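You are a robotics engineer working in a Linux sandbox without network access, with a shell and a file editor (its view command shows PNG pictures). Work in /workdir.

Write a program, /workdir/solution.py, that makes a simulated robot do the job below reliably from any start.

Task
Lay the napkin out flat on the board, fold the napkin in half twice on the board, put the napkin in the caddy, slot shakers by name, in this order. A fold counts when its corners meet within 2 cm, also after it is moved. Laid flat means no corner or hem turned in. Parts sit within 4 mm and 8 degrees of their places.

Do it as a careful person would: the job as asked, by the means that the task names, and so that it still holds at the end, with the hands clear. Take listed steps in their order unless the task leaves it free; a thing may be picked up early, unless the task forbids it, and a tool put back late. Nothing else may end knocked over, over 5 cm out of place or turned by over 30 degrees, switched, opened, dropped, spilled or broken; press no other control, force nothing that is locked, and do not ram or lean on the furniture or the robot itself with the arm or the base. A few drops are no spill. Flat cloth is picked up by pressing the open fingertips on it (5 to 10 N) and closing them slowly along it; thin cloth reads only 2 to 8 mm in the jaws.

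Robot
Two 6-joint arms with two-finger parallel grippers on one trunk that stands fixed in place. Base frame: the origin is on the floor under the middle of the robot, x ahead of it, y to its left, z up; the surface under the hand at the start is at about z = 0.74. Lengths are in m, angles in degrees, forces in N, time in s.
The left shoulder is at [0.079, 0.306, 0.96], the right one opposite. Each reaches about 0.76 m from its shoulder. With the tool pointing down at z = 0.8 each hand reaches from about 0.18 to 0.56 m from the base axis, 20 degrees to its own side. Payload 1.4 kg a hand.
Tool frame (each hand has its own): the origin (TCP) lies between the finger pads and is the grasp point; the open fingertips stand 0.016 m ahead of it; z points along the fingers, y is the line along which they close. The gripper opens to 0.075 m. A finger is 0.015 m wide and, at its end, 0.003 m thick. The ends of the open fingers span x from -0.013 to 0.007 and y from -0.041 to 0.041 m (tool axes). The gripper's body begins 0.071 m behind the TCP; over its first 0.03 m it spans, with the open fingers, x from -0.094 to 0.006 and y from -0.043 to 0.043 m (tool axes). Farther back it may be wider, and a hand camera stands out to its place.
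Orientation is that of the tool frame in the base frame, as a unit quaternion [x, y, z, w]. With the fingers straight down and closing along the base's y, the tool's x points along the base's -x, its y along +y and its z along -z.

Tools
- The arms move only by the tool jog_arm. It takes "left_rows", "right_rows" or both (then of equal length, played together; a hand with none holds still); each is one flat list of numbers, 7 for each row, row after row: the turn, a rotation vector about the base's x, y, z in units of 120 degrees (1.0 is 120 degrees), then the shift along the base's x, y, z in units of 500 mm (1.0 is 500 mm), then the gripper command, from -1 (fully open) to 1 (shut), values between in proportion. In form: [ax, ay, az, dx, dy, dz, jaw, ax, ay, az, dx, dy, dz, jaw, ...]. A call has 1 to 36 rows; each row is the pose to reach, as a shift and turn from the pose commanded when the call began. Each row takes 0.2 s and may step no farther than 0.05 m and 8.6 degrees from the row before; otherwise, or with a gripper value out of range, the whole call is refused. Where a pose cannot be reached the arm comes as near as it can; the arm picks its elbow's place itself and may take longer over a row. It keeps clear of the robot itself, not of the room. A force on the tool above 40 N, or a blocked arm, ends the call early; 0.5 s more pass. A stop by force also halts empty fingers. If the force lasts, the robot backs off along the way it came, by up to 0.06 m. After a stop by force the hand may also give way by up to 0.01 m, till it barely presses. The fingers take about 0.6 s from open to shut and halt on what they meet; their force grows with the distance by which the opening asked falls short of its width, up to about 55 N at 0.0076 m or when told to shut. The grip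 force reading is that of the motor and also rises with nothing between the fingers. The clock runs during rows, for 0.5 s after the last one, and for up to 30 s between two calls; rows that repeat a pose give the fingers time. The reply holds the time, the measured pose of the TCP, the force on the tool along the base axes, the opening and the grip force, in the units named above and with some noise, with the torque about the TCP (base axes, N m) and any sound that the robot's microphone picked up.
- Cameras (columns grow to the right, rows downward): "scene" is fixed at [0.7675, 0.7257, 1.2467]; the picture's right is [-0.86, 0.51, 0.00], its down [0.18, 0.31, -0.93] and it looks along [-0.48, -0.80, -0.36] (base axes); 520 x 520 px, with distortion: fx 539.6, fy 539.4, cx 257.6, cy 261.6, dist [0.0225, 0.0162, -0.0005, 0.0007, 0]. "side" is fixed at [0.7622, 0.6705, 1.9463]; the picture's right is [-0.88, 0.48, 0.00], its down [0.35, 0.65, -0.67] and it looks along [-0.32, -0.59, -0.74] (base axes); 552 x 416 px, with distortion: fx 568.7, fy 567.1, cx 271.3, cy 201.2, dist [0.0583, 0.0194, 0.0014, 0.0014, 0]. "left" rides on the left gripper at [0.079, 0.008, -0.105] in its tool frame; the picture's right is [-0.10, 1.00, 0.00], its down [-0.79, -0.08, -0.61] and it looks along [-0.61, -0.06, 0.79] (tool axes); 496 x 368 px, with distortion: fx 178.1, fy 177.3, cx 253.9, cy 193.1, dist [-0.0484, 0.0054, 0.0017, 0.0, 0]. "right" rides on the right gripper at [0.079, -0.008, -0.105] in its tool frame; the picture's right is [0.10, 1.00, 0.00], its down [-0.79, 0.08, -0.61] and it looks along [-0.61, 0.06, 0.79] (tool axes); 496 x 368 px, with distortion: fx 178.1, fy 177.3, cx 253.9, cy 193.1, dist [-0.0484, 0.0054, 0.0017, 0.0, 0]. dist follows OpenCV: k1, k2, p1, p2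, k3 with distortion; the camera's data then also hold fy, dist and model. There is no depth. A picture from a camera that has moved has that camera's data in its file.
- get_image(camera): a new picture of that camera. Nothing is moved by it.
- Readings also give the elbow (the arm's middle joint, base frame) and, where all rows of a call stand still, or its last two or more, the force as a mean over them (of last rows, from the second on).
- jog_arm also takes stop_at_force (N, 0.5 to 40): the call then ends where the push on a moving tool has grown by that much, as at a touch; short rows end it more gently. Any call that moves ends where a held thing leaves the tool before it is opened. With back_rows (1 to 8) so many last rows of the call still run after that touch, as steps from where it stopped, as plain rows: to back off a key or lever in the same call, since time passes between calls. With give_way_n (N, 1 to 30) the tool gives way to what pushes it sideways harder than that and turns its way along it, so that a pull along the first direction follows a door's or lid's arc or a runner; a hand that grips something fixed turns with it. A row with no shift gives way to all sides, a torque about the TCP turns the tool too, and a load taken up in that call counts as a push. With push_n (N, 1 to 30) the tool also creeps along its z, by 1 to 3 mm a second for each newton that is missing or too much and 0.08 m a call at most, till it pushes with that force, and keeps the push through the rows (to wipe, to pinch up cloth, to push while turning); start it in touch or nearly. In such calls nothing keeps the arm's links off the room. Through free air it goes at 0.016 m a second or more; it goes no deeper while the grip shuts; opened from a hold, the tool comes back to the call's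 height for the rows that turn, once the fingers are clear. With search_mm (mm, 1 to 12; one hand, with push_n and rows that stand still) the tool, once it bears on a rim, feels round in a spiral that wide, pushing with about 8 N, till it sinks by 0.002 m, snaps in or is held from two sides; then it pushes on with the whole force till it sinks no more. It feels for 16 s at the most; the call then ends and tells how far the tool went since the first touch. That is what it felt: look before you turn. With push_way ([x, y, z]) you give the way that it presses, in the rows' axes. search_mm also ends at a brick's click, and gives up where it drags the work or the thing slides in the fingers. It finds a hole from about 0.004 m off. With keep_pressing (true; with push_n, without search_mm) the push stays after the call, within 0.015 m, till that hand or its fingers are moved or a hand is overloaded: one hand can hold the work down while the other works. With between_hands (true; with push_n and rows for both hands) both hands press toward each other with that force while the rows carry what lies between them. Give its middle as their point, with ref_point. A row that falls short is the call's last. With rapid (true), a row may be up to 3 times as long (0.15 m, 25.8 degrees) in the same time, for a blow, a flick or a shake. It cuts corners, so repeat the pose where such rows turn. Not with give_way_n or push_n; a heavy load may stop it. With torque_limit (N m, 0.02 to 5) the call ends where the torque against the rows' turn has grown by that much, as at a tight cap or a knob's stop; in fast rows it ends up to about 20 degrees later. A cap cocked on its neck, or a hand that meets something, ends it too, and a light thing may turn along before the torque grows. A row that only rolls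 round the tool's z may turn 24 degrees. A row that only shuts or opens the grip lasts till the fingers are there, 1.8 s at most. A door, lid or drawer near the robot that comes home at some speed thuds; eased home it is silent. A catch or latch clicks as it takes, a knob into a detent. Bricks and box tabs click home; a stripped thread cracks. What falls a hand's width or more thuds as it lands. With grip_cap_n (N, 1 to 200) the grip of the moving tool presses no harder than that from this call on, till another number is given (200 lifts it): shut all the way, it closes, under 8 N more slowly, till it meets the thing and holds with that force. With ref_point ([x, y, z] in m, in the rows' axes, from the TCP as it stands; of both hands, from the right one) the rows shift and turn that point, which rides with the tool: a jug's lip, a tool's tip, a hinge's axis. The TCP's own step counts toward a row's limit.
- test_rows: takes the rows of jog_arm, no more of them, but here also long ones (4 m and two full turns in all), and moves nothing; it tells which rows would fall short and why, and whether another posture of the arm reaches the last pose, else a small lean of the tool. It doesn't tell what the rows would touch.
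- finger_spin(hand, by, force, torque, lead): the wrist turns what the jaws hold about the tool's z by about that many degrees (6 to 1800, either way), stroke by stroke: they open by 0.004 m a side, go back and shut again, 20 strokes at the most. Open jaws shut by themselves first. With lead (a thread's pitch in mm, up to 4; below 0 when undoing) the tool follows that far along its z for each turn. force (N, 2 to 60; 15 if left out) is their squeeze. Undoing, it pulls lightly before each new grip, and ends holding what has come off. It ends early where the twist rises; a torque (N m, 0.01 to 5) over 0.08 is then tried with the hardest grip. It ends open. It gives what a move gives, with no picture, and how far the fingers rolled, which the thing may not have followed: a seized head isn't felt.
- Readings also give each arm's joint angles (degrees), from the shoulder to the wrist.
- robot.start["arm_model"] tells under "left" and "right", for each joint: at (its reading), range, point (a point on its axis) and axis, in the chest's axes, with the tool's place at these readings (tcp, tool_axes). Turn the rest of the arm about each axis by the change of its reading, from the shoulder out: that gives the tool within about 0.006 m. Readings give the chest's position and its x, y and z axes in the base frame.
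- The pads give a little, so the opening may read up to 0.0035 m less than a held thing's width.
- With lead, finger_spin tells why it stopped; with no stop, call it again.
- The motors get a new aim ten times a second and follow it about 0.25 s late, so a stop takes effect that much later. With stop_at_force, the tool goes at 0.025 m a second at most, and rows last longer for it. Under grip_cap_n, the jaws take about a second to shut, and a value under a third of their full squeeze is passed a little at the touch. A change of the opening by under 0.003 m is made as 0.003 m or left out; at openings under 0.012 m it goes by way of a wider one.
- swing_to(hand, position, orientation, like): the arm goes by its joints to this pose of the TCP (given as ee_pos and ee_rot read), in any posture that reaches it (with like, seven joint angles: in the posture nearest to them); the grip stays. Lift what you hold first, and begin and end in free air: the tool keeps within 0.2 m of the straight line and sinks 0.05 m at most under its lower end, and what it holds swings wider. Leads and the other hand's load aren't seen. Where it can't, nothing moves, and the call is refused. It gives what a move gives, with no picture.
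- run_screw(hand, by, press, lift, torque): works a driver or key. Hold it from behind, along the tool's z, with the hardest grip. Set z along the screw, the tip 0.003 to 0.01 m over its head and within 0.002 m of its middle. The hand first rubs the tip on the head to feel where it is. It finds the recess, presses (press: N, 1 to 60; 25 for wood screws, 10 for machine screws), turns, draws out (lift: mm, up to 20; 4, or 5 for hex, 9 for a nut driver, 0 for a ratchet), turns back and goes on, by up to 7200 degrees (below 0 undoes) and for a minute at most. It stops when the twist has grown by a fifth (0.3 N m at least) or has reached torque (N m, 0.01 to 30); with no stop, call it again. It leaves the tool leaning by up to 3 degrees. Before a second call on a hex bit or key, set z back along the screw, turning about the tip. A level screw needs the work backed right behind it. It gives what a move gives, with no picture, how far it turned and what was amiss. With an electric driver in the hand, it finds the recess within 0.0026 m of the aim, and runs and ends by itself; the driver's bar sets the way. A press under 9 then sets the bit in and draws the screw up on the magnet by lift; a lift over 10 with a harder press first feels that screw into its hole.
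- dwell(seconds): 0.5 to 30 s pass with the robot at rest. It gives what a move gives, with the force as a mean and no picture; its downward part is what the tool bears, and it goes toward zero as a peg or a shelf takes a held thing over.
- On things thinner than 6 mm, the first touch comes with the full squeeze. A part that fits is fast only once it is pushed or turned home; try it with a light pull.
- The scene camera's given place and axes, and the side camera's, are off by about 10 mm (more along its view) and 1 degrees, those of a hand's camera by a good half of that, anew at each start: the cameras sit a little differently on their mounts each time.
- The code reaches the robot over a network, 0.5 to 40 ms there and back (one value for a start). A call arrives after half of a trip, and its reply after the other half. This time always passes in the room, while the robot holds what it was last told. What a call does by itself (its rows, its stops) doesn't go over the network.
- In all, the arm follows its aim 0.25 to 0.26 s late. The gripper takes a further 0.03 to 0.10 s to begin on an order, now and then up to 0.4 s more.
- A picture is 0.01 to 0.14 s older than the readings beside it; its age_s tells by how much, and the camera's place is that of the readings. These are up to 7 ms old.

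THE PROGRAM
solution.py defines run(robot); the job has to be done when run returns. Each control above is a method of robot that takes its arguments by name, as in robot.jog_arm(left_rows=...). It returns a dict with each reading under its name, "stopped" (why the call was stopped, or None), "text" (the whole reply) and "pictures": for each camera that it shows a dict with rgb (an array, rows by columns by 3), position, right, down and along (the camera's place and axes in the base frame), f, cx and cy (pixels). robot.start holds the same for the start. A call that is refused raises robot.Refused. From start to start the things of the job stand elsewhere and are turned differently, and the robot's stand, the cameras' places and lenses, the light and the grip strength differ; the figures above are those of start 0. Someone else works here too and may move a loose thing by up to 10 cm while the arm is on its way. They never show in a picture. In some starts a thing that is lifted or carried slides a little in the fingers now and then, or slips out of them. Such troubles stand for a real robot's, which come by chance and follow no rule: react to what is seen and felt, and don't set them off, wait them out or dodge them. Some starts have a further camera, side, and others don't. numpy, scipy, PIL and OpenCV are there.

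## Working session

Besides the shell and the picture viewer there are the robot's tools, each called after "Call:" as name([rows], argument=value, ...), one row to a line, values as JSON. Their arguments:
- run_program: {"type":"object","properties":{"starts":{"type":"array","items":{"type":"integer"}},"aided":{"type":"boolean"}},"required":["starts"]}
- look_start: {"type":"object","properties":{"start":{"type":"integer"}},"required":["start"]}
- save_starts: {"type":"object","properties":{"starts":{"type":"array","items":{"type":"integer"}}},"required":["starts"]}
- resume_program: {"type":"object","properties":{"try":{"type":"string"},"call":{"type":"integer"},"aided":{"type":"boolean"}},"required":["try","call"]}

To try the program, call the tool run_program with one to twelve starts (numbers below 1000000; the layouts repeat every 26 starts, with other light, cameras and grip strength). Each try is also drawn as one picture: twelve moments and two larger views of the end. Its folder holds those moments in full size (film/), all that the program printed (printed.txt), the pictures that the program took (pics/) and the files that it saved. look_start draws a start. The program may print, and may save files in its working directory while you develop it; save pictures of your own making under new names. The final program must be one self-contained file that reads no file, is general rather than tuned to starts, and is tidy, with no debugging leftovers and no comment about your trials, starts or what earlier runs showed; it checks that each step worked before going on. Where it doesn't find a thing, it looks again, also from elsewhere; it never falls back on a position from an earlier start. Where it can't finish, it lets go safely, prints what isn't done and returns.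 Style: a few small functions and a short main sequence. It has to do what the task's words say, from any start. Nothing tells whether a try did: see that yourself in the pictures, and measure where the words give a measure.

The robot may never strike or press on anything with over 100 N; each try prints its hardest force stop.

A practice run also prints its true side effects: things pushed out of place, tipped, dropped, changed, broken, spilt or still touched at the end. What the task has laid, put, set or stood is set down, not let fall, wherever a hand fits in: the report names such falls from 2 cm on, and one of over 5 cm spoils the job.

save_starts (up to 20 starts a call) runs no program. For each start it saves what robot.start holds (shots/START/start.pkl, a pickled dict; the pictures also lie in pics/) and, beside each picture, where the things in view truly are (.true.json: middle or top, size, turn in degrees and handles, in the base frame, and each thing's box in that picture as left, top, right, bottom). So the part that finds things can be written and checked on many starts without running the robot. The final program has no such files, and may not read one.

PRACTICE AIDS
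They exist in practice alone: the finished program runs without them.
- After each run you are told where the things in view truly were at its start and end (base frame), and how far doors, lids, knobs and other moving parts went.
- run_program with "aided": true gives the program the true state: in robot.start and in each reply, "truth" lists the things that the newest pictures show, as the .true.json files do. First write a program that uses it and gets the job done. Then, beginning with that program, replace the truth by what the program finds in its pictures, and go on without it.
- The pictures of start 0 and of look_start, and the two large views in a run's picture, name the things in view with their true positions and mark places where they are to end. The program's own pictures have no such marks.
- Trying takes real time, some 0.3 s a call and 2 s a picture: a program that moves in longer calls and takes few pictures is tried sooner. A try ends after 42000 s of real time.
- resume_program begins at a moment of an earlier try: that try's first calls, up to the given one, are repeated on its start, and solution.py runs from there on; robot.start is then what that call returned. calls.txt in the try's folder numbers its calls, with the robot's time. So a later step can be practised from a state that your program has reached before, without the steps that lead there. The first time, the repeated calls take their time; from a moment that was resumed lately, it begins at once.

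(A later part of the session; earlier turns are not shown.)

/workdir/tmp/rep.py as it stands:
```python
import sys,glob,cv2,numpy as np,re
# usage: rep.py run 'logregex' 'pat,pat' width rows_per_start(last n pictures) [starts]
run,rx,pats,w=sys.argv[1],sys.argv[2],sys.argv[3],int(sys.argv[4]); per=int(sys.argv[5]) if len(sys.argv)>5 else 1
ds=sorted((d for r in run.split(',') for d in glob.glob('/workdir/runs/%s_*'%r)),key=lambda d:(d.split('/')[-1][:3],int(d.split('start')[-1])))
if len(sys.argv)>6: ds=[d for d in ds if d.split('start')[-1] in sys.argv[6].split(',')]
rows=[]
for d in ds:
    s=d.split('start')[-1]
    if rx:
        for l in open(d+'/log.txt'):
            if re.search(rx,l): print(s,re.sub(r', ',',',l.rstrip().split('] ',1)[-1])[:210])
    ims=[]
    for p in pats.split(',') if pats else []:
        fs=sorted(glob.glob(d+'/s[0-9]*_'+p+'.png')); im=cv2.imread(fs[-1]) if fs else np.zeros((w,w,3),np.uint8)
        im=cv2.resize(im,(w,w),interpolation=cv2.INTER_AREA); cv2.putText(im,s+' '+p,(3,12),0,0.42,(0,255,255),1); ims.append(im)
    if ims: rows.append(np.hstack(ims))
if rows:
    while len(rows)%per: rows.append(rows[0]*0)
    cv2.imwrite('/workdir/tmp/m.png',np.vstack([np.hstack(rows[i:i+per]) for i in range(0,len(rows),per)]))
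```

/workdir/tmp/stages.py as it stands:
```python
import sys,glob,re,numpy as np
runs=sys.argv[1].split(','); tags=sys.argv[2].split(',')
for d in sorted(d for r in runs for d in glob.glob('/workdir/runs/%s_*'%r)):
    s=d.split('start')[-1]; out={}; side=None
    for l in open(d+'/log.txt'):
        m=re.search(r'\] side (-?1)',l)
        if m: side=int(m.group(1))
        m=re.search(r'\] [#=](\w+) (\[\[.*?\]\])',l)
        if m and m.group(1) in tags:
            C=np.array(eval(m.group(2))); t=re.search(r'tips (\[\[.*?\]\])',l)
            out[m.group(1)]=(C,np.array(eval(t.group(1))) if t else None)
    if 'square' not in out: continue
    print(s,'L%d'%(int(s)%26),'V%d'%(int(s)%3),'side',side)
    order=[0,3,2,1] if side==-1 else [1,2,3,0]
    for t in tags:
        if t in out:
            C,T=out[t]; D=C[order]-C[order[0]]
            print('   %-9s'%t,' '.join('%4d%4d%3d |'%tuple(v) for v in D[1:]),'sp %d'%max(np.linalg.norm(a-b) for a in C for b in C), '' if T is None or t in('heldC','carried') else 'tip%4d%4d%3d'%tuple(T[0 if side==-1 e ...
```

```bash
cd /workdir; python3 tmp/stages.py 118,119,120 strip,low,downA,square,swivelled,caddy 2>&1 | tail -170; cat exp/p17.py exp/p19.py | head -80
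```

```text
3198 L0 V0 side -1
   strip        4   7  1 |   -4 306  0 |    1 316  0 | sp 316 
   low          3  10  4 |   10  25 29 |   30  15 22 | sp 40 tip 147  15 21
   downA        1   6  1 |    6  19 29 |   25  11 19 | sp 35 tip 186 112126
   square       0   5  0 |   -4   2 12 |   12   6  6 | sp 17 
   swivelled    5  -2  0 |    5   4 12 |    2 -12  7 | sp 17 
   caddy        3  -3  0 |    5   4  9 |    0  -9  5 | sp 14 
3200 L2 V2 side 1
   strip        1 -15  3 |    7-310 11 |    0-318  0 | sp 318 
   low         -4   8 21 |   20  -6 37 |   35   0 36 | sp 50 tip 146 -25 23
   downA       -9  10 20 |   11   8 32 |   26  11 29 | sp 40 tip 200-153128
   square      -8   9 20 |    5   0 28 |   23  -7 47 | sp 52 
   swivelled    3   9 21 |   82   1 26 |   53   2 19 | sp 86 
   caddy        2  -1 15 |   72 -58 23 |   42 -41 14 | sp 95 
3204 L6 V0 side -1
   strip       10   4  1 |   -2 308  3 |    2 315  0 | sp 315 
   low          6   8  1 |   14  13 40 |   23  21 23 | sp 44 tip 134  63 23
   downA        6   8  2 |   14   5 33 |   21  19 19 | sp 36 tip 177 162126
   square       5   6  1 |  -13  -1  0 |    9  14  8 | sp 27 
   swivelled    3  -5  1 |    5  16  0 |   33 -10  4 | sp 38 
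   caddy       -2  -5  1 |   14   6  0 |   15 -25  3 | sp 31 
3205 L7 V1 side -1
   strip       20  15 22 |  -21 306  0 |  -15 317  0 | sp 317 
   low         20  12 22 |   27  21 21 |   43  19 16 | sp 49 tip 136  26 16
   downA        7   9 16 |   17  18 16 |   33  16 10 | sp 38 tip 160  -6 46
   square       4   3  1 |    0   2 15 |   26   9 17 | sp 32 
   swivelled    1  -4  1 |    3   5 14 |   34 -31 15 | sp 48 
   caddy       -2  -4  1 |    2   1 14 |    9 -43 15 | sp 46 
3207 L9 V0 side 1
   strip       -7 -10  0 |  -18-311  1 |  -19-315  0 | sp 315 
   low         -5  -5  0 |   28 -32 19 |   40 -15 23 | sp 51 tip 140 -32 24
   downA       -8  -3  0 |   11 -31 16 |   22 -13 15 | sp 37 tip 191-135128
   square      -8   0  0 |    5 -21 26 |   14   3 17 | sp 35 
   swivelled   -8   4  0 |   -8 -17 28 |   13  -6 17 | sp 35 
   caddy       -2   3  0 |   13  -1 18 |   18 -10  9 | sp 25 
3214 L16 V1 side -1
   strip        5   7  1 |   -5 309  0 |   -4 316  0 | sp 316 
   low          3   9  1 |   26  21 26 |   29  20 25 | sp 43 tip 137  46 22
   downA        0   7  1 |   17  15 19 |   20  15 18 | sp 30 tip 155  13 57
   square      -1   7  1 |   11   2 27 |   16  12 22 | sp 29 
   swivelled    8  -1  0 |  -12   3 10 |   38  -5  9 | sp 50 
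   caddy        3  -7  2 |  -10   7 10 |   15 -35 10 | sp 48 
3215 L17 V2 side -1
   strip        7   9  1 |    3 311  1 |    2 318  0 | sp 318 
   low          5   9  1 |   18  18 25 |   32  11 18 | sp 38 tip 147   1 20
   downA        6   8  1 |   10  14 23 |   26   9 15 | sp 31 tip 194 130130
   square       6   8  1 |    0 -16 12 |   16 -10 13 | sp 27 
   swivelled    8  -7  1 |  -16   2  5 |   -7 -11  8 | sp 25 
   caddy        1  -9  1 |  -22  16  7 |  -22   2  7 | sp 34 
3217 L19 V1 side -1
   strip       11   6  1 |   -6 306  8 |   -2 318  0 | sp 318 
   low          8  10  1 |    6  29 28 |   26  28 16 | sp 41 tip 130  66 20
   downA        8   8  1 |    1  22 25 |   21  27 13 | sp 36 tip 143  38 35
   square       7   4  1 |    0  10  6 |   20  25 12 | sp 34 
   swivelled    0  -7  1 |    9  -6  4 |   47 -39  7 | sp 61 
   caddy       -4  -8  1 |  -12 -18  7 |   14 -53  7 | sp 55 
3220 L22 V1 side -1
   strip       10   9  1 |  -10 305  0 |   -8 318  0 | sp 318 
   low          7  11  1 |   -7  54 30 |    9  52 21 | sp 62 tip 113  88 21
   downA        6  13  1 |  -13  47 30 |    4  50 20 | sp 57 tip 153 186126
   square       8   9  1 |  -28  31  6 |   -7  44 10 | sp 45 
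   swivelled    1 -12  1 |   44   0  6 |   61 -29  8 | sp 68 
   caddy       -4  -9  3 |   36 -23  7 |   35 -47  8 | sp 59 
3149 L3 V2 side -1
   strip        6   4  1 |  -12 286  0 |   -3 315  0 | sp 315 
   low          6   3  1 |   20  15 37 |   33  16 21 | sp 44 tip 152  15 21
   downA        3  -2  0 |   13   5 30 |   26  12 16 | sp 33 tip 192 140122
   square       3  -1  0 |    7  39 23 |   24  10  7 | sp 46 
   swivelled    0  -3  0 |   46  -3 20 |   18 -18  8 | sp 50 
   caddy       -5  -2  1 |   30 -35 19 |   -5 -26  7 | sp 51 
3150 L4 V0 side -1
   strip        4   6  1 |   14 308  0 |   18 316  0 | sp 316 
   low          2   3  1 |   16  20 35 |   32  10 29 | sp 44 tip 151  12 23
   downA        1   2  1 |    7  20 30 |   23  13 21 | sp 36 tip 192 116127
   square       1   2  1 |   -4   0 19 |   13  -2 14 | sp 19 
   swivelled    1  -1  1 |   10   9 13 |    0  -3  7 | sp 18 
   caddy        2  -3  1 |   -7  14  5 |  -16   9  6 | sp 22 
3158 L12 V2 side -1
   strip        5   9  1 |   10 308  1 |    7 322  0 | sp 322 
   low          3   6  1 |   20  17 26 |   29  11 21 | sp 37 tip 139   7 15
   downA        1   7  1 |   11  20 22 |   22  16 17 | sp 32 tip 176 123140
   square       2   6  1 |   -1  16  9 |   10  14 10 | sp 19 
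   swivelled    4  -4  2 |   15  -5 10 |   16 -15  8 | sp 23 
   caddy        1  -5  1 |    8 -15  9 |    5 -21  9 | sp 23 
3203 L5 V2 side 1
   strip       -1 -10  9 |   15-309  1 |    9-320  0 | sp 320 
   low         -1 -10  8 |   34 -10 21 |   34  -6 24 | sp 42 tip 156  -4 16
   downA       -1 -10  7 |   35   0 18 |   35   4 20 | sp 40 tip 207-127127
   square      -2 -10  1 |   19  14 10 |   21  18  5 | sp 36 
   swivelled   -8  -5  1 |   30   9  9 |   25  11  8 | sp 41 
   caddy       -7  -3 -1 |   36  -5  7 |   25   2  2 | sp 43 
3206 L8 V2 side -1
   strip       11   6  1 |    3 304 13 |    4 318  0 | sp 318 
   low          7   8  1 |   14  21 30 |   20  22 26 | sp 39 tip 134  65 23
   downA        7   6  1 |    8  13 25 |   13  16 21 | sp 29 tip 173 197125
   square       8   5  1 |   -3   1 11 |    4  11 13 | sp 17 
   swivelled    3  -9  2 |    3   7  3 |   42  -1  2 | sp 42 
   caddy       -5  -8  2 |    6   3  4 |   29 -20  2 | sp 36 
3219 L21 V0 side -1
   strip       11  11  1 |   17 312  1 |   13 320  0 | sp 320 
   low         12   3  1 |   36   9 17 |   37   6 19 | sp 42 tip 148  -2 17
   downA       12   4  1 |   24  24 13 |   25  21 15 | sp 36 tip 188  92135
   square      11   4  1 |   13   1 12 |   16   6 16 | sp 23 
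   swivelled    2 -11  1 |   -1  -9 11 |    0 -12 14 | sp 18 
   caddy       -4 -10  1 |  -10  -7 11 |  -10  -9 12 | sp 18 
3221 L23 V2 side -1
   strip        7  12 10 |   25 317  1 |    7 321  0 | sp 321 
   low          1  13  6 |   24  13 26 |   21  16 24 | sp 37 tip 152  31 22
   downA        2  12  8 |   24   9 21 |   21  13 20 | sp 33 tip 186 161127
   square       2  12  7 |   15  -3  0 |   16   0  4 | sp 21 
   swivelled   12  -3  7 |   -6  -9  0 |    3  -8  2 | sp 20 
   caddy        5 -12  5 |  -15  -1  0 |   -7  -5  1 | sp 23 
3224 L0 V2 side -1
   strip        3  18  1 |   22 317  1 |    2 319  0 | sp 319 
   low          3  13  0 |   22  17 20 |   12  24 19 | sp 34 tip 137  30 28
   downA        4  13  0 |   16  20 15 |    6  26 16 | sp 31 tip 160 137121
   square       5  12  1 |   13  25 21 |    8  29 21 | sp 36 
   swivelled    9   9  6 |   19  13 30 |   19  19 30 | sp 40 
   caddy        9 -12 -3 |  -10-195 21 |    0-174 10 | sp 196 
3226 L2 V1 side 1
   strip        6  -1  6 |  -18-304  1 |  -24-314  0 | sp 314 
   low          8   1  4 |    9 -34 17 |   20 -28 19 | sp 39 tip 129 -66 26
   downA        7   0  4 |    2 -30 13 |   13 -25 12 | sp 32 tip 166-176126
   square       7   0  3 |   -8 -21  9 |    7 -14  5 | sp 26 
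   caddy        3  -6  1 |  -22 -10  6 |  -15  -9  0 | sp 25 
3227 L3 V2 side -1
   strip       10   5  1 |   28 302  1 |   38 316  0 | sp 318 
   low          9  -1  1 |   16  18 25 |   32   7 15 | sp 36 tip 140   6 10
   downA        8   0  1 |    2  22 26 |   21  15 16 | sp 34 tip 143  18 13
   square       8   0  1 |   -9  16  6 |   15  15  7 | sp 24 
   swivelled    1  -8  1 |   14  13  3 |   17  -9  5 | sp 24 
   caddy       -5  -7  1 |   17   0  4 |   13 -15  5 | sp 23 
3230 L6 V2 side -1
   strip       13   4  1 |    4 302  3 |   13 317  0 | sp 317 
   low         13   2  2 |   19  15 39 |   35  11 23 | sp 45 tip 143  12 12
   downA       12  -2  1 |    2  13 32 |   20  15 18 | sp 35 tip 185  98145
   square      13  -5  1 |  -16  19 20 |   16  18 26 | sp 42 
   swivelled  -10 -10  1 |   24   7 20 |   11 -21 26 | sp 42 
   caddy       -7 -10  1 |   26   9 25 |   20 -20 31 | sp 45 
3231 L7 V0 side -1
   strip       12  15 24 |  -22 301  1 |  -27 316  0 | sp 317 
   low          4   9 17 |    7  31 18 |   15  27 20 | sp 36 tip 131  73 13
   downA       -3   6 13 |    0  26 14 |    9  22 15 | sp 29 tip 170 184123
   square      -4   2  5 |   -7  14 19 |    2  19  8 | sp 24 
   swivelled    4   2  3 |   16   3 11 |   14 -11  6 | sp 19 
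   caddy        6   0  4 |   12  -7 13 |    6 -20  7 | sp 22 
3233 L9 V2 side 1
   strip        8  -6  1 |  -15-301  1 |  -15-315  0 | sp 315 
   low          7  -4  1 |   22 -20 15 |   29  -9 19 | sp 35 tip 145  -1 16
   downA        6  -4  1 |   10 -29 16 |   16 -16 17 | sp 34 tip 181 -98140
   square       5  -5  1 |  -11 -10 12 |  -12 -15  7 | sp 20 
   swivelled   -1  -7  1 |  -14   5  9 |  -28   8  6 | sp 31 
   caddy       -1  -7  1 |   -3   2  9 |  -19   7  7 | sp 23 
3243 L19 V0 side -1
   strip       12   5  1 |   22 303 11 |   21 318  0 | sp 318 
   low         11   6  1 |   28   4 32 |   39  20 26 | sp 50 tip 139 -10 20
   downA        7   4  1 |   20   7 21 |   30  23 21 | sp 43 tip 188  94120
   square       7   1  1 |   -7   9  9 |   22   7 23 | sp 32 
   swivelled    0  -8  1 |   19   4  2 |   -1 -14 19 | sp 31 
   caddy        2  -7  1 |   17   8  5 |   -4 -13 19 | sp 32 
3247 L23 V1 side -1
   strip      -21   5  1 |  -41 306  1 |  -51 319  0 | sp 323 
   low          6   1  6 |    6  25 24 |   16  20 24 | sp 35 tip 135  48 18
   downA        8   0  5 |    3  20 23 |   13  15 22 | sp 30 tip 181 155130
   square       7  -1  1 |   -4   7  6 |    2   6  7 | sp 14 
   swivelled    5  -8  0 |    0   5  6 |    2   0  6 | sp 15 
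   caddy      -49 -83 -1 |  -56 -67  2 |  -56 -76  1 | sp 96 
def turned_about(T, point, angle):
    R = turn(np.radians(angle) * UP)
    return pose(point - R @ point, R) @ T
def swivel(rig, cloth, size, axis, angle, goal):
    """Presses two fingertips on the cloth, turns it by angle and slides its middle to goal."""
    middles, shares = [], np.linspace(0, 1, 4 + int(abs(angle) / 6))
    for t in shares:
        half = np.abs(turn(np.radians(axis + t * angle) * UP)[:2, :2]) @ size / 2
        m = onto_board(rig, cloth.middle + t * (goal - cloth.middle), half + 0.012); m[0] = max(m[0], 0.255 + half[0])
        middles.append(m)
    def points(off): return [cloth.middle + off * direction(axis)] + [m + off * direction(axis + t * angle) for m, t in zip(middles, shares)]
    hand, off = min(((hand, off) for hand in HANDS for off in (0, -0.025, -0.05, 0.025)), key=lambda c: max(0.46, *(rig.distance(c[0], p) for p in points(c[1]))) + 0.2 * abs(c[1]))
    P = points(off); heading = rig.bearing(hand, P[len(P) // 2]) - angle / 2
    log("swivel", hand, off, round(angle), "far %.2f" % max(rig.distance(hand, p) for p in P))
    rig.openings[hand] = 0.055
    above = {hand: tool_pose(P[0] + 0.02 * UP, heading)}
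    if rig.travel(above): return
    rig.settle(above, 0.002); level(rig, [hand])
    T, at = rig.tool(hand), rig.tip(hand)
    rig.go({hand: [shifted(turned_about(T, at, t * angle), p - P[0]) for p, t in zip(P[1:], shares)]}, 0.06, **pressing(5))
    rig.rise([hand], BOARD_Z + 0.04, 0.08)
def turn_strip(rig, strip):
    goal = onto_board(rig, np.array([0.42, 0, BOARD_Z]), np.array([0.185, 0.105]))
    axis = strip.axis % 180
    for _ in range(3):
        swivel(rig, strip, np.array([NAPKIN_SIDE, NAPKIN_SIDE / 2]), axis, -axis, goal)
        strip = see_napkin(rig); result(rig, "turned"); axis = wrap(strip.axis, 180); log("axis", round(axis))
        if abs(axis) < 12 and all_on_board(rig, strip.corners[1:3], 0.014) and strip.corners[1:3, 0].min() > 0.24: break
    return strip
def grip_on(rig, hand, pinch, corner, hem):
    inset = (pinch.middle + pinch.drift * pinch.bite - corner) @ hem[:3, :3] * [1, 1, 0]
    R = hem[:3, :3].T @ rig.tool(hand)[:3, :3]
    return pose(inset - R @ TIP, R)
def on_outline(n, p): return n.outline[np.linalg.norm(n.outline - p, axis=1).argmin()]
def take_end(rig, strip, V):
    for attempt in range(2):
        corners = dict(left=strip.corners[1], right=strip.corners[2]); yaw = wrap(strip.axis, 180); R = turn(np.radians(yaw) * UP)
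        if V.get("hem"):
            pinches = {hand: hem_pinch(on_outline(strip, corners[hand] - side_of(hand) * 0.02 * R[:, 1]), -R[:, 0], V["hem"], -90 * side_of(hand), 0.002) for hand in HANDS}
            for p in pinches.values(): p.tilt = 27
            ok = pick_up(rig, pinches, 0.014)
        else:
            pa = pleat(corners["left"], direction(yaw - 45), -45, *V.get("A", (0.02, 0.064)))
            pe = hem_pinch(corners["right"], -direction(yaw + 45), 0.032, -45, 0.002)
            pinches = dict(left=pa, right=pe)
            ok = pick_up(rig, dict(left=pa), 0.014) and 0.0018 <= rig.gap("left") < 0.005; probe("heldA")
            if ok:
                rig.go(dict(left=leaned(tool_pose(at_height(pa.middle, BOARD_Z + 0.01), pa.heading), np.cross(direction(-100), UP) * np.radians(30))), 0.1)
                rig.openings["right"] = pe.bite; rig.travel(dict(right=shifted(pe.pose(rig, "right"), 0.07 * UP)))
                seen = napkin_on_board(rig, [rig.look("right")])
                E = seen.farthest(-direction(yaw + 45)) if seen else corners["right"]; log("E moved", ((E - corners["right"]) * 1000).round())
                if np.linalg.norm(E - corners["right"]) < 0.045:
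                    corners["right"] = E; pe = pinches["right"] = hem_pinch(E, -direction(yaw + 45), 0.032, -45, 0.002)
                ok = pick_up(rig, dict(right=pe), 0.012)
        probe("heldE")
        if ok:
            hem = pose(hem_frame(corners)[:3, 3], R)
            return pinches, {hand: grip_on(rig, hand, pinch, corners[hand], hem) for hand, pinch in pinches.items()}, hem
        let_go(rig, pinches); TAG[0] = "strip"; strip = see_napkin(rig); result(rig, "again"); TAG[0] = "fold2"
    raise Unfinished("end not taken")
def open_corner(n, opened):
    yaw = opened + wrap(n.yaw + 45 - opened, 90)
    near = n.outline[np.linalg.norm(n.outline - n.farthest(direction(yaw)), axis=1) < 0.08]
    normals = [direction(yaw + a) for a in (45, -45)]
    return at_height(sum((near @ v).max() * v for v in normals), BOARD_Z), normals
def hands_at(rig, grips, sep, frames, speed=0.1):
    stop = rig.go({hand: [f @ shifted(T, side_of(hand) * sep / 2 * LEFT) for f in frames] for hand, T in grips.items()}, speed)
    if stop: log("stop", stop)
def drape2(rig, pinches, grips, hem, V):
    sep = V.get("width", 0.162)
    place = pose(onto_board(rig, np.array([0.41, 0, BOARD_Z]), 0.145) - 0.055 * AHEAD)
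    up = {hand: leaned(T, np.radians(-12) * LEFT) for hand, T in grips.items()}
    low, top = hem @ pose([0.03, 0, 0.15]), place @ pose([-0.09, 0, 0.335])
    hands_at(rig, up, sep - 0.004, [low, top]); probe("top2")
    for k in range(V.get("lands", 2)):
        if k: hands_at(rig, up, sep, [place @ pose([0.01, 0, 0.26]), top], 0.15)
        rig.grip({h: 0.0 for h in HANDS}, rows=2); C = truth_now(rig); hang = C[2] - C[1]
        hands_at(rig, up, sep, [place @ pose(p) for p in [(-0.065, 0, 0.3), (0.005, 0, 0.255), (0.07, 0, 0.195), (0.13, 0, 0.14)]], 0.12)
        C = truth_now(rig); log("LAND", ((C[2] - C[1]) * 1000).round().astype(int).tolist(), "hang", (hang * 1000).round().astype(int).tolist(), "sep", int(1000 * np.linalg.norm(rig.tip("left") - rig.tip("right"))))
    hands_at(rig, grips, sep, [place @ pose([0.09, 0, 0.115])])
```

```bash
cd /workdir; ls -lt --time-style=+%H:%M exp | awk '{print $6,$7}' | tr '\n' ' '; echo; for f in $(ls -tr exp/*.py); do v=$(grep -h -m2 -E "^VARIANTS|^V *=|^PLANS|^TRIALS" $f | cut -c1-260); [ -n "$v" ] && echo "$f: $v"; done; grep -h "^def " exp/*.py | sed 's/(.*//' | sort | uniq -c | sort -rn | awk '{print $3}' | tr '\n' ' '
```

```text
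  20:00 r6.py 20:00 wrap.py 18:06 r5.py 15:32 r4.py 15:32 s1.py 10:53 r3.py 09:27 r2.py 08:41 r1.py 07:37 p19.py 06:03 p18.py 05:24 p17.py 04:40 p16.py 03:42 p15.py 03:02 p14.py 02:29 p13.py 01:49 p12.py 01:43 q2.py 00:52 p11.py 00:18 p10.py 00:18 f1.py 23:48 p9.py 23:22 p8.py 22:57 p7.py 22:25 p6.py 21:59 p5.py 19:17 p4.py 18:56 h1.py 18:14 p3.py 17:55 g5.py 17:29 g4.py 17:15 g3.py 16:57 g2.py 16:46 g1.py 16:09 f7.py 15:18 f6.py 14:54 f5.py 13:38 f4.py 13:38 base.py 13:37 f3.py 12:55 f2.py 11:22 p2.py 09:23 q1.py 08:57 p1.py 08:39 e21.py 08:31 e20.py 08:25 e19.py 08:11 e18.py 08:06 e17.py 07:56 e16.py 07:39 e15.py 07:13 e14.py 07:02 e13.py 06:51 e11.py 06:51 common.py 06:51 cloth.py 06:47 e12.py 06:18 e10.py 06:00 e9.py 05:56 e8.py 05:48 e7.py 05:31 e6.py 04:51 e4.py 04:49 e5.py 04:08 e3.py 04:00 e2.py 03:35 e1.py 
exp/p5.py: VARIANTS = [dict(l=D27, r=("diag", 0.042, 0), d=0.045),
exp/p6.py: VARIANTS = [dict(r=("diag", 0.018, 0), d=0.035),
exp/p7.py: VARIANTS = [dict(bite=0.06), dict(bite=0.045, l=LR), dict(bite=0.075), dict(f=0.35, l=LR), dict(f=0.65), dict(low=1, l=LR), dict(bite=0.075, f=0.4, speed=0.2), dict(f=0.2, l=LR),
exp/p8.py: VARIANTS = [dict(), dict(sign=1), dict(bite=0.035, bite2=0.07), dict(sign=1, bite=0.035, bite2=0.07), dict(inset=0.05, f=0.5), dict(sign=1, inset=0.05, f=0.5),
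exp/p10.py: VARIANTS = [dict(f=0.5), dict(f=0.42), dict(f=0.375), dict(f=0.5, force=10, step=0.003), dict(f=0.42, force=10, step=0.003), dict(f=0.45, twice=0.03), dict(f=0.45, force=5), dict(f=0.45, twice=0.02, speed=0.06),
exp/p12.py: VARIANTS = {1900: dict(), 1926: dict(p=PUSH), 1952: dict(yaw=0, drag=0.1), 1978: dict(p=PUSH, drag=0.1, eyaw=90), 2004: dict(drag=0.1, A=("pleat", 0.018, 0.056)), 2030: dict(p=PUSH, drag=0.1, yaw=-45, E=("pleat", 0.022, 0.06)),
exp/p13.py: VARIANTS = {2082: dict(E=HEM), 2108: dict(end=(35, 35, -60)), 2134: dict(end=(-45, 40, -80)), 2160: dict(end=(0, 55, -55), E=HEM), 2186: dict(z=0.032), 2212: dict(end=(35, 35, -60), z=0.032), 2238: dict(end=(-90, 25, -45), E=("pleat", 0.016, 0.052)),
exp/p14.py: VARIANTS = {2290: dict(), 2316: dict(carry="open", hang=1), 2342: dict(yaw=90, carry="open"), 2368: dict(yaw=45, carry="open", hang=1, P=(0.024, 0.075)), 2394: dict(lean=22, d=0.027), 2420: dict(hang=1),
exp/p15.py: VARIANTS = {2446: dict(g=[T(0.03), T(0.02)]), 2472: dict(g=[T1(0.02), T1(0.02)]), 2498: dict(g=[N(0.025, 0.025, 0.01), T(0.02)]), 2524: dict(g=[T(0.03, 0.03), N(0.02, 0.02, 0.005)], steps=DRAG), 2550: dict(g=[N(0.02, 0.015, 0.02), N(0.02, 0.015, 0.0)], steps=D
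exp/p16.py: VARIANTS = {2602: dict(land=L1, hang=1), 2628: dict(land=L2), 2654: dict(land=L1, comp=1), 2680: dict(land=L2, comp=1, hang=1), 2706: dict(land=L1, comp=1, hang=1), 2732: dict(land=L2, comp=1),
exp/p17.py: VARIANTS = {2758: dict(hem=0.027, brush="loose", carry="side"), 2784: dict(hem=0.027, brush="wide", carry="top"), 2810: dict(hem=0.027, brush="run", z=0.06, carry="pleat"),
exp/p18.py: VARIANTS = {2888: dict(hem=0.042, g=[P, D], carry="hem"), 2914: dict(g=[P, D], carry="closed"), 2940: dict(g=[U, W], carry="pleat"),
exp/p19.py: VARIANTS = {2966: dict(span=0.118, lands=2, unlean=0, irons=I1, carry="line"), 2992: dict(span=0.108, lands=2, unlean=1, irons=I2, carry="diamond"), 3018: dict(span=0.128, lands=1, unlean=1, irons=I3, carry="side"),
exp/r2.py: VARIANTS = {3044: dict(A=("push", 0.023), low=1), 3070: dict(A=("push", 0.03), low=1), 3096: dict(A=("push", 0.038), low=1, E=0.035), 3122: dict(A=("pleat", 0.035), low=1, lean=45, z=0.028),
exp/r3.py: VARIANTS = {0: dict(span=0.138, brush=0.03), 1: dict(span=0.128, brush=0.03), 2: dict(span=0.138, brush=0, carry="side"), 3: dict(span=0.148, brush=0.03), 4: dict(span=0.128, brush=0, carry="side"),
exp/r4.py: VARIANTS = [dict(FLIP_SPAN=0.138, BRUSH=0.03), dict(FLIP_SPAN=0.128, BRUSH=0.03), dict(FLIP_SPAN=0.138, BRUSH=0.0)]
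exp/r6.py: VARIANTS = [dict(LIGHT_GRIP=1.5, HOLDS=(0, 0)), dict(LIGHT_GRIP=3, HOLDS=(0, 0)), dict(LIGHT_GRIP=0, HOLDS=(0.0015, 0.0018)), dict(LIGHT_GRIP=2, HOLDS=(0.001, 0.001))]
experiment fold2 carry zoom rolled open_corner grip_on fold_again fold1 truth_now snap2 edge_push drape2 close_up swivel stow pick_up_f lay2 hands_at fold_middle flip first_pinch clock variant turned_about turn_strip take_end survey state spread side_look ridge resumed pick_up pat pairs page_fold on_outline lean_toward iron gather close_on both view_pose twist trial top_view tips tap taken tagged sweep stroke2 stroke stage slipping sight side_carry shaker_truth saved_napkin rocked result relook release reach_pose probe_shaker probe pressed press_turn play pinch3 pinch2 pinch peeked park_pose park pack overview note nip near_look napkin_on_board move_standing move_lying mm lower_corner low_arc look long_axis let_go lay_over lay landing in_caddy held_truth glide fold_flip fold_b fold_a flip2 flatten dump drape closed_truly carry_pose cap_by_parallax best_lying at_call aligned 
```

```bash
cd /workdir; cat parts/40_rig.py parts/90_main.py; cat dev/debug.py
```

```text
# ---------------------------------------------------------------- moving and looking

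MOST_ROWS = 36


def twist_between(A, B):
    return np.r_[B[:3, 3] - A[:3, 3], rotvec_of(B[:3, :3] @ A[:3, :3].T)]


def rows_of(steps):
    """Each hand's steps of (shift and turn, opening) in the units of the robot's rows."""
    return {hand + "_rows": [float(value) for twist, opening in hand_steps for value in
                             (*np.degrees(twist[3:]) / 120, *twist[:3] / 0.5, 1 - 2 * min(opening / FULL_OPENING, 1))]
            for hand, hand_steps in steps.items()}


def other(hand):
    return HANDS[hand == "left"]


def side_of(hand):
    return 1 if hand == "left" else -1


class Rig:
    """The robot, commanded and read in true poses."""

    def __init__(self, robot):
        self.robot, self.reading = robot, robot.start
        self.world = World(robot.start)
        self.openings = {hand: robot.start[hand + "_finger_gap"] for hand in HANDS}
        self.loads = {}                             # points round what a hand holds, in its tool axes
        self.aims = {}                              # the pose, as read, that each hand was last sent to
        self.busy = set()                           # hands that hold cloth
        self.handled = None                         # the name of the shaker that was gripped last
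        self.whites = {name: white_of(View(picture)) for name, picture in robot.start["pictures"].items()}

    def joints(self, hand):
        return np.radians(self.reading[hand + "_joint angles"])[Arm.JOINTS]

    def read_pose(self, hand):
        return pose(self.reading[hand + "_ee_pos"], Rotation.from_quat(self.reading[hand + "_ee_rot"]).as_matrix())

    def tool(self, hand):
        return self.world.correction(hand, self.joints(hand)) @ self.read_pose(hand)

    def tip(self, hand):
        return apply(self.tool(hand), TIP)

    def gap(self, hand):
        return self.reading[hand + "_finger_gap"]

    def bearing(self, hand, point):
        return heading_of(np.subtract(point[:2], self.world.arms[hand].base[:2]))

    def distance(self, hand, point):
        return np.linalg.norm(np.subtract(point[:2], self.world.arms[hand].base[:2]))

    def as_read(self, hand, target):
        """The reading that belongs to a true pose."""
        return np.linalg.inv(self.world.correction(hand, self.world.arms[hand].solve(target)[0])) @ target

    def reaches(self, hand, target):
        return self.world.arms[hand].solve(self.as_read(hand, target), 0.06)[1] < 0.001

    def eased(self, hand, target):
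        """The pose, leaned about the fingertips by as little as brings it within reach and clear of the arm's base."""
        tip = apply(target, TIP)
        outward = direction(self.bearing(hand, tip))
        axis, crowding = np.cross(outward, UP), min((0.21 - self.distance(hand, tip)) / 0.05, 1)
        if crowding > 0 and tip[2] < 0.92:
            return leaned(target, -axis * max(np.radians(24) * crowding + np.arcsin(target[:3, 2] @ outward), 0))
        poses = (leaned(target, axis * lean) for lean in np.radians(np.arange(0, 85, 3)))
        return next((T for T in poses if self.reaches(hand, T)), target)

    def allows(self, hand, target):
        """Whether the hand can take this pose without leaning."""
        return self.reaches(hand, target) and np.allclose(self.eased(hand, target), target)

    def jog(self, steps, **options):
        """Plays rows of (shift and turn, opening) for each hand; returns why they ended early, if they did."""
        self.openings.update({hand: hand_steps[-1][1] for hand, hand_steps in steps.items()})
        self.reading = self.robot.jog_arm(**rows_of(steps), **options)
        return self.reading["stopped"]

    def outset(self, hand, taut):
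        """The pose from which a move is reckoned: it makes up for what the last one fell short by, but not along taut cloth."""
        T = self.read_pose(hand)
        return T if taut is None else shifted(T, taut * (taut @ (self.aims[hand] - T)[:3, 3]))

    def route(self, paths, speed, taut):
        """Each hand's poses, as read, at the outset and after each row of the way through its path."""
        paths = {hand: [self.outset(hand, taut)] +
                 [self.as_read(hand, self.eased(hand, T)) for T in np.reshape(path, (-1, 4, 4))] for hand, path in paths.items()}
        poses = {hand: path[:1] for hand, path in paths.items()}
        for k in range(1, len(next(iter(paths.values())))):
            legs = {hand: path[k - 1:k + 1] for hand, path in paths.items()}
            count = max(max(np.linalg.norm(twist_between(A, B)[:3]) / (0.2 * speed),
                            np.linalg.norm(twist_between(A, B)[3:]) / 0.135) for A, B in legs.values())
            for hand, (A, B) in legs.items():
                poses[hand] += [nudged(A, share * twist_between(A, B)) for share in np.linspace(0, 1, int(count) + 2)[1:]]
        return poses

    def steps_along(self, route):
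        return {hand: [(twist_between(poses[0], T), self.openings[hand]) for T in poses[1:]] for hand, poses in route.items()}

    def go(self, paths, speed=0.2, taut=None, **options):
        """Moves the hands together through their poses; returns why the move was stopped, if it was."""
        route = self.route(paths, speed, taut)
        for first in range(0, len(next(iter(route.values()))) - 1, MOST_ROWS):
            part = {hand: poses[first:first + MOST_ROWS + 1] for hand, poses in route.items()}
            self.aims.update({hand: poses[-1] for hand, poses in part.items()})
            if self.jog(self.steps_along(part), **options):
                return self.reading["stopped"]
            if "out of reach" in self.reading["text"] and any(
                    np.linalg.norm((self.read_pose(hand) - poses[-1])[:3, 3]) > 0.02 for hand, poses in part.items()):
                return "out of reach"
        return None

    def have_room(self, paths, taut=None):
        """Whether the arms can follow these paths without meeting the robot or each other."""
        route = self.route(paths, 0.2, taut)
        kept = np.unique(np.linspace(0, len(next(iter(route.values()))) - 1, MOST_ROWS + 1).round().astype(int))
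        route = {hand: [poses[k] for k in kept] for hand, poses in route.items()}
        return "would meet" not in self.robot.test_rows(**rows_of(self.steps_along(route)))["text"]

    def settle(self, targets, tolerance=0.0015, tries=3):
        """Takes out what the joints' friction leaves of a move."""
        for _ in range(tries):
            off = {hand: T for hand, T in targets.items() if np.linalg.norm((self.tool(hand) - T)[:3, 3]) > tolerance}
            if not off or self.go(off):
                break

    def grip(self, openings, rows=1, wait=0, **options):
        """Changes the openings evenly over so many rows, with the hands at rest."""
        steps = {hand: [(np.zeros(6), value) for value in
                        np.r_[[self.openings[hand]] * wait, np.linspace(self.openings[hand], opening, rows + 1)[1:]]]
                 for hand, opening in openings.items()}
        return self.jog(steps, **options)

    def rise(self, hands, height, speed=0.15):
        """Lifts the fingertips of these hands straight up to this height; returns why that was stopped, if it was."""
        for slack in (0.005, 0.011, 0.011):
            low = {hand: height - self.tip(hand)[2] for hand in hands if self.tip(hand)[2] < height - slack}
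            stopped = low and self.go({hand: shifted(self.tool(hand), step * UP) for hand, step in low.items()}, speed)
            if stopped or not low:
                break
        return stopped

    def rest_pose(self, hand):
        heading = 45 * side_of(hand)
        return tool_pose(at_height(self.world.arms[hand].base + 0.3 * direction(heading), 0.97), heading)

    def ways(self, targets, height=CLEAR_Z):
        """Paths to these poses above all that stands on the table; a free hand without one makes way."""
        paths = {}
        for hand in HANDS:
            if hand not in self.busy:
                T = targets.get(hand, self.rest_pose(hand))
                above = self.eased(hand, shifted(T, max(height - apply(T, TIP)[2], 0) * UP))
                paths[hand] = [self.halfway(hand, above), above, T]
        return paths

    def travel(self, targets, height=CLEAR_Z):
        self.rise([hand for hand in HANDS if hand not in self.busy], height)
        return self.go(self.ways(targets, height))

    def halfway(self, hand, target):
        """The pose halfway to the target, with the wrist turned the way that its joints allow."""
        arm = self.world.arms[hand]
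        R = arm.chain((self.joints(hand) + arm.solve(target)[0]) / 2)[0][:3, :3]
        return pose((self.tip(hand) + apply(target, TIP)) / 2 - R @ TIP, R)

    def nearer(self, point):
        return min(HANDS, key=lambda hand: self.distance(hand, point))

    def view_of(self, name, picture):
        view = View(picture)
        view.rgb /= self.whites[name]
        return view

    def picture(self, hand, margin):
        """A picture from a hand's camera, posed as far as the arm's errors are known."""
        view = self.view_of(hand, self.robot.get_image(camera=hand)["pictures"][hand])
        view.given_pose, view.tool_in_camera = view.pose, np.linalg.inv(view.pose) @ self.read_pose(hand)
        view.pose = view.pose @ self.world.mount(hand)
        view.hide_gripper(self.read_pose(hand), self.gap(hand), margin)
        if hand in self.loads:
            view.hide(apply(self.read_pose(hand), self.loads[hand]), 8)
        view.pose = self.world.correction(hand, self.joints(hand)) @ view.pose
        return view

    def look(self, hand, rough=False):
        """A picture from a hand's camera, with its true pose."""
        view = self.picture(hand, 10 if rough else 3)
        view.edge_counts = self.world.register(hand, view, self.joints(hand), rough)
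        view.tool = view.pose @ np.linalg.inv(self.world.mount(hand)) @ view.tool_in_camera
        return view

    def viewing_pose(self, hand, point, height, heading):
        """A pose from which the hand's camera sees the point well clear of the fingers."""
        for tilt in range(0, 50, 5):
            for z in (height, height - 0.03):
                T = tool_pose(at_height(point, z), heading, tilt, held=np.zeros(3))
                ray, camera = T[:3, :3] @ unit([-0.25, 0, 0.97]), apply(T, CAMERA_PLACE)
                T = shifted(T, point - camera - ray * (point[2] - camera[2]) / ray[2])
                T = shifted(T, max(PLATFORM_EDGE[0] + 0.02 - apply(T, CAMERA_PLACE)[0], 0) * AHEAD)
                if self.reaches(hand, T):
                    return T
        return T

    def look_at(self, hand, point, height, heading, rough=False):
        self.travel({hand: self.viewing_pose(hand, point, height, heading)})
        return self.look(hand, rough)


def board_top(rig):
    return shifted(rig.world.frame("board"), BOARD_SIZE[2] * UP)


def compartment(rig):
    return rig.world.frame("caddy") @ pose(COMPARTMENT_MIDDLE)


def place_roughly(rig, views):
    """Finds the board under the napkin and the caddy beside it; returns whether both were found."""
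    napkin = find_checks(views)
    board = None if napkin is None else find_rectangle(views, is_board, BOARD_SIZE, napkin, 0.15)
    caddy = None if board is None else find_rectangle(views, is_caddy, CADDY_SIZE, board, 0.55)
    if caddy is not None:
        rig.world.reset("board", board)
        rig.world.reset("caddy", caddy)
    return caddy is not None


def survey(rig):
    """Finds board and caddy, and calibrates both arms on them."""
    views = [rig.view_of(name, picture) for name, picture in rig.robot.start["pictures"].items()]
    for aim in ((0.42, 0.2), (0.42, -0.2), (0.42, 0.45), (0.42, -0.5), None):
        if place_roughly(rig, views):
            break
        if aim is None:
            raise Unfinished("board and caddy are not to be seen")
        hand = rig.nearer(aim)
        rig.travel({hand: rig.viewing_pose(hand, at_height(aim, BOARD_Z), 1.0, 0)})
        views.append(rig.picture(hand, 10))
    first = rig.nearer(board_top(rig)[:3, 3])
    for hand in (first, other(first)):
        middle = board_top(rig)[:3, 3]
        bearing = rig.bearing(hand, middle)
        rig.travel({hand: rig.viewing_pose(hand, middle, 1.0, 0.7 * bearing)})
        if hand == first:
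            place_roughly(rig, [rig.picture(hand, 10)] + views[:1])
        seen = [rig.look(hand, rough=True), rig.look_at(hand, middle, 0.93, bearing / 2 - 35, rough=True)]
        rig.world.register_fingers(hand, seen[0], np.max([view.rgb.max(2) for view in seen], axis=0))
        rig.look_at(hand, middle, 0.95, bearing / 2 + 35)


# ---------------------------------------------------------------- the job

def clear_hands(rig):
    """Opens the hands and takes them away from everything."""
    rig.grip(dict.fromkeys(HANDS, 0.045), rows=3)
    rig.busy.clear()
    rig.travel({})


def run(robot):
    rig = Rig(robot)
    steps = ["lay the napkin flat and fold it", "fold it again", "put it in the caddy", "slot the shakers"]
    try:
        survey(rig)
        side = 1 if board_top(rig)[1, 3] > 0.055 else -1
        strip = fold_once(rig)
        steps.pop(0)
        napkin = fold_again(rig, strip, side)
        steps.pop(0)
        put_in_caddy(rig, napkin, side)
        steps.pop(0)
        slot_shakers(rig)
    except (Unfinished, robot.Refused) as trouble:
        print(f"Stopped because {trouble}. Not done: {'; '.join(steps)}.")
    clear_hands(rig)


# ---- development only
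import pickle, os, time, sys, traceback
np.set_printoptions(suppress=True, linewidth=200, precision=3)
class Spy:
    def __init__(s, robot):
        s.r, s.start, s.Refused, s.n = robot, robot.start, robot.Refused, 0
        s.truth = robot.start.get("truth"); s.calls = []; s.t = 0; s.boards = [t for t in s.truth or [] if t["name"] == "board"]
    def __getattr__(s, name):
        def call(**kw):
            if s.t > CAP[0] or time.time() > WALL[0]: raise TimeoutError("cap")
            r = getattr(s.r, name)(**kw); s.n += 1; s.t = r.get("t", s.t)
            if r.get("truth"): s.truth = r["truth"]
            s.boards = s.boards or [t for t in s.truth or [] if t["name"] == "board"]
            if r.get("stopped"): log("STOPPED", r["stopped"])
            for k in r:
                if "out of reach" in k or "short" in k: log(k, r[k])
            s.calls.append((name, kw, {k: v for k, v in r.items() if k != "pictures"}))
            return r
        return call
SPY = [None]; CAP = [1500]; WALL = [time.time() + 1e5]
def log(*a):
    with open("log.txt", "a") as f: print("[%d %.0fs]" % (SPY[0].n, SPY[0].t), *a, file=f)
def truth(name, key="centre"):
    v = np.array([t[key] for t in SPY[0].truth if t["name"] == name and key in t][0])
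    if RIG and key in ("centre", "top", "own_corners", "corners"):
        b = [t for t in SPY[0].boards if "yaw" in t][0]
        v = apply(RIG[0].world.frame("board") @ np.linalg.inv(pose([*b.get("top", b.get("centre"))[:2], TABLE_Z], turn(np.radians(b["yaw"] + 90) * UP))), v)
    return v
RIG = []; LIGHT = [None]
def snap(tag, cams=("scene",)):
    for c in cams:
        if c in ("side",) and c not in SIDE: continue
        im = SPY[0].get_image(camera=c)["pictures"][c]["rgb"]
        cv2.imwrite("s%03d_%s_%s.png" % (SPY[0].n, tag, c), im[..., ::-1])
    t = [t for t in SPY[0].truth or [] if t["name"] == "napkin"]
    if t: log("snap", tag, t[0]["own_corners"], {k: v for k, v in t[0].items() if k not in ("own_corners", "corners", "name")})
SIDE = ["side"]
def keep(tag, obj):
    pickle.dump(obj.__dict__ if isinstance(obj, View) else obj, open("k%03d_%s.pkl" % (SPY[0].n, tag), "wb"))
def checkpoint(rig, **extra):
    pickle.dump(({k: v for k, v in rig.__dict__.items() if k not in ("robot", "world")}, rig.world.state, rig.world.covariance, dict(extra, start=LIGHT[0], boards=SPY[0].boards)), open("cp%03d.pkl" % SPY[0].n, "wb"))
    log("checkpoint")
def restore(robot, path, start):
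    class R0: pass
    d, state, covariance, extra = pickle.load(open(path, "rb"))
    r0 = R0(); r0.start = extra.get("start") or pickle.load(open("/workdir/shots/%d/start.pkl" % start, "rb")); LIGHT[0] = dict(r0.start, pictures={})
    rig = Rig(r0); rig.world.state, rig.world.covariance = state, covariance
    if extra.get("boards"): SPY[0].boards = extra["boards"]
    rig.__dict__.update(d); rig.robot = robot
    RIG[:] = [rig]
    if 'left_ee_pos' in robot.start: rig.reading = robot.start
    return rig, extra
def run(robot):
    SPY[0] = Spy(robot); LIGHT[0] = dict(robot.start, pictures={})
    try: experiment(SPY[0])
    except Exception: log(traceback.format_exc())
    finally: pickle.dump(SPY[0].calls, open("calls.pkl", "wb"))
```

```bash
cd /workdir; python3 tmp/rep.py 120 '' 'strip,downA,square' 330 2 3224,3226,3227,3230,3231,3233,3243,3247; sed -n 1,200p exp/p19.py | sed -n '/^def iron/,/^def /p'; grep -n "I1\b\|I2\b\|I3\b" exp/p19.py | head -3
```

```text
def iron(rig, n, kind):
    corner, out = open_corner(n); hand = rig.nearer(corner)
    way, inset, width = dict(across=(90, 0.026, 0.05), along=(0, 0.032, 0.05), pat=(90, 0.022, 0))[kind]
    p = corner - inset * out; q = Pinch(p - 0.02 * direction(heading_of(out) + way), p + 0.02 * direction(heading_of(out) + way), rig.bearing(hand, p))
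    rig.openings[hand] = 0.0; T = shifted(q.pose(rig, hand), 0.03 * UP)
    rig.travel({hand: T}, BOARD_Z + 0.07); rig.go({hand: shifted(T, -0.012 * UP)}); rig.grip({hand: 0.0}, rows=10, **pressing(4))
    if width: rig.jog({hand: q.rows(np.r_[0, np.linspace(0.013, width, 8), width])}, **pressing(4))
    rig.rise([hand], BOARD_Z + 0.07, 0.08); probe(kind)
def carry(rig, n, kind):
39:I1, I2, I3 = ("across", "along"), ("along", "across"), ("pat", "across")
40:VARIANTS = {2966: dict(span=0.118, lands=2, unlean=0, irons=I1, carry="line"), 2992: dict(span=0.108, lands=2, unlean=1, irons=I2, carry="diamond"), 3018: dict(span=0.128, lands=1, unlean=1, irons=I3, carry="side"),
41:            2327: dict(span=0.108, lands=1, unlean=0, irons=I3, carry="line"), 2353: dict(span=0.128, lands=2, unlean=1, irons=I1, carry="diamond"), 2379: dict(span=0.118, lands=2, unlean=0, irons=I2, carry="side"),
```

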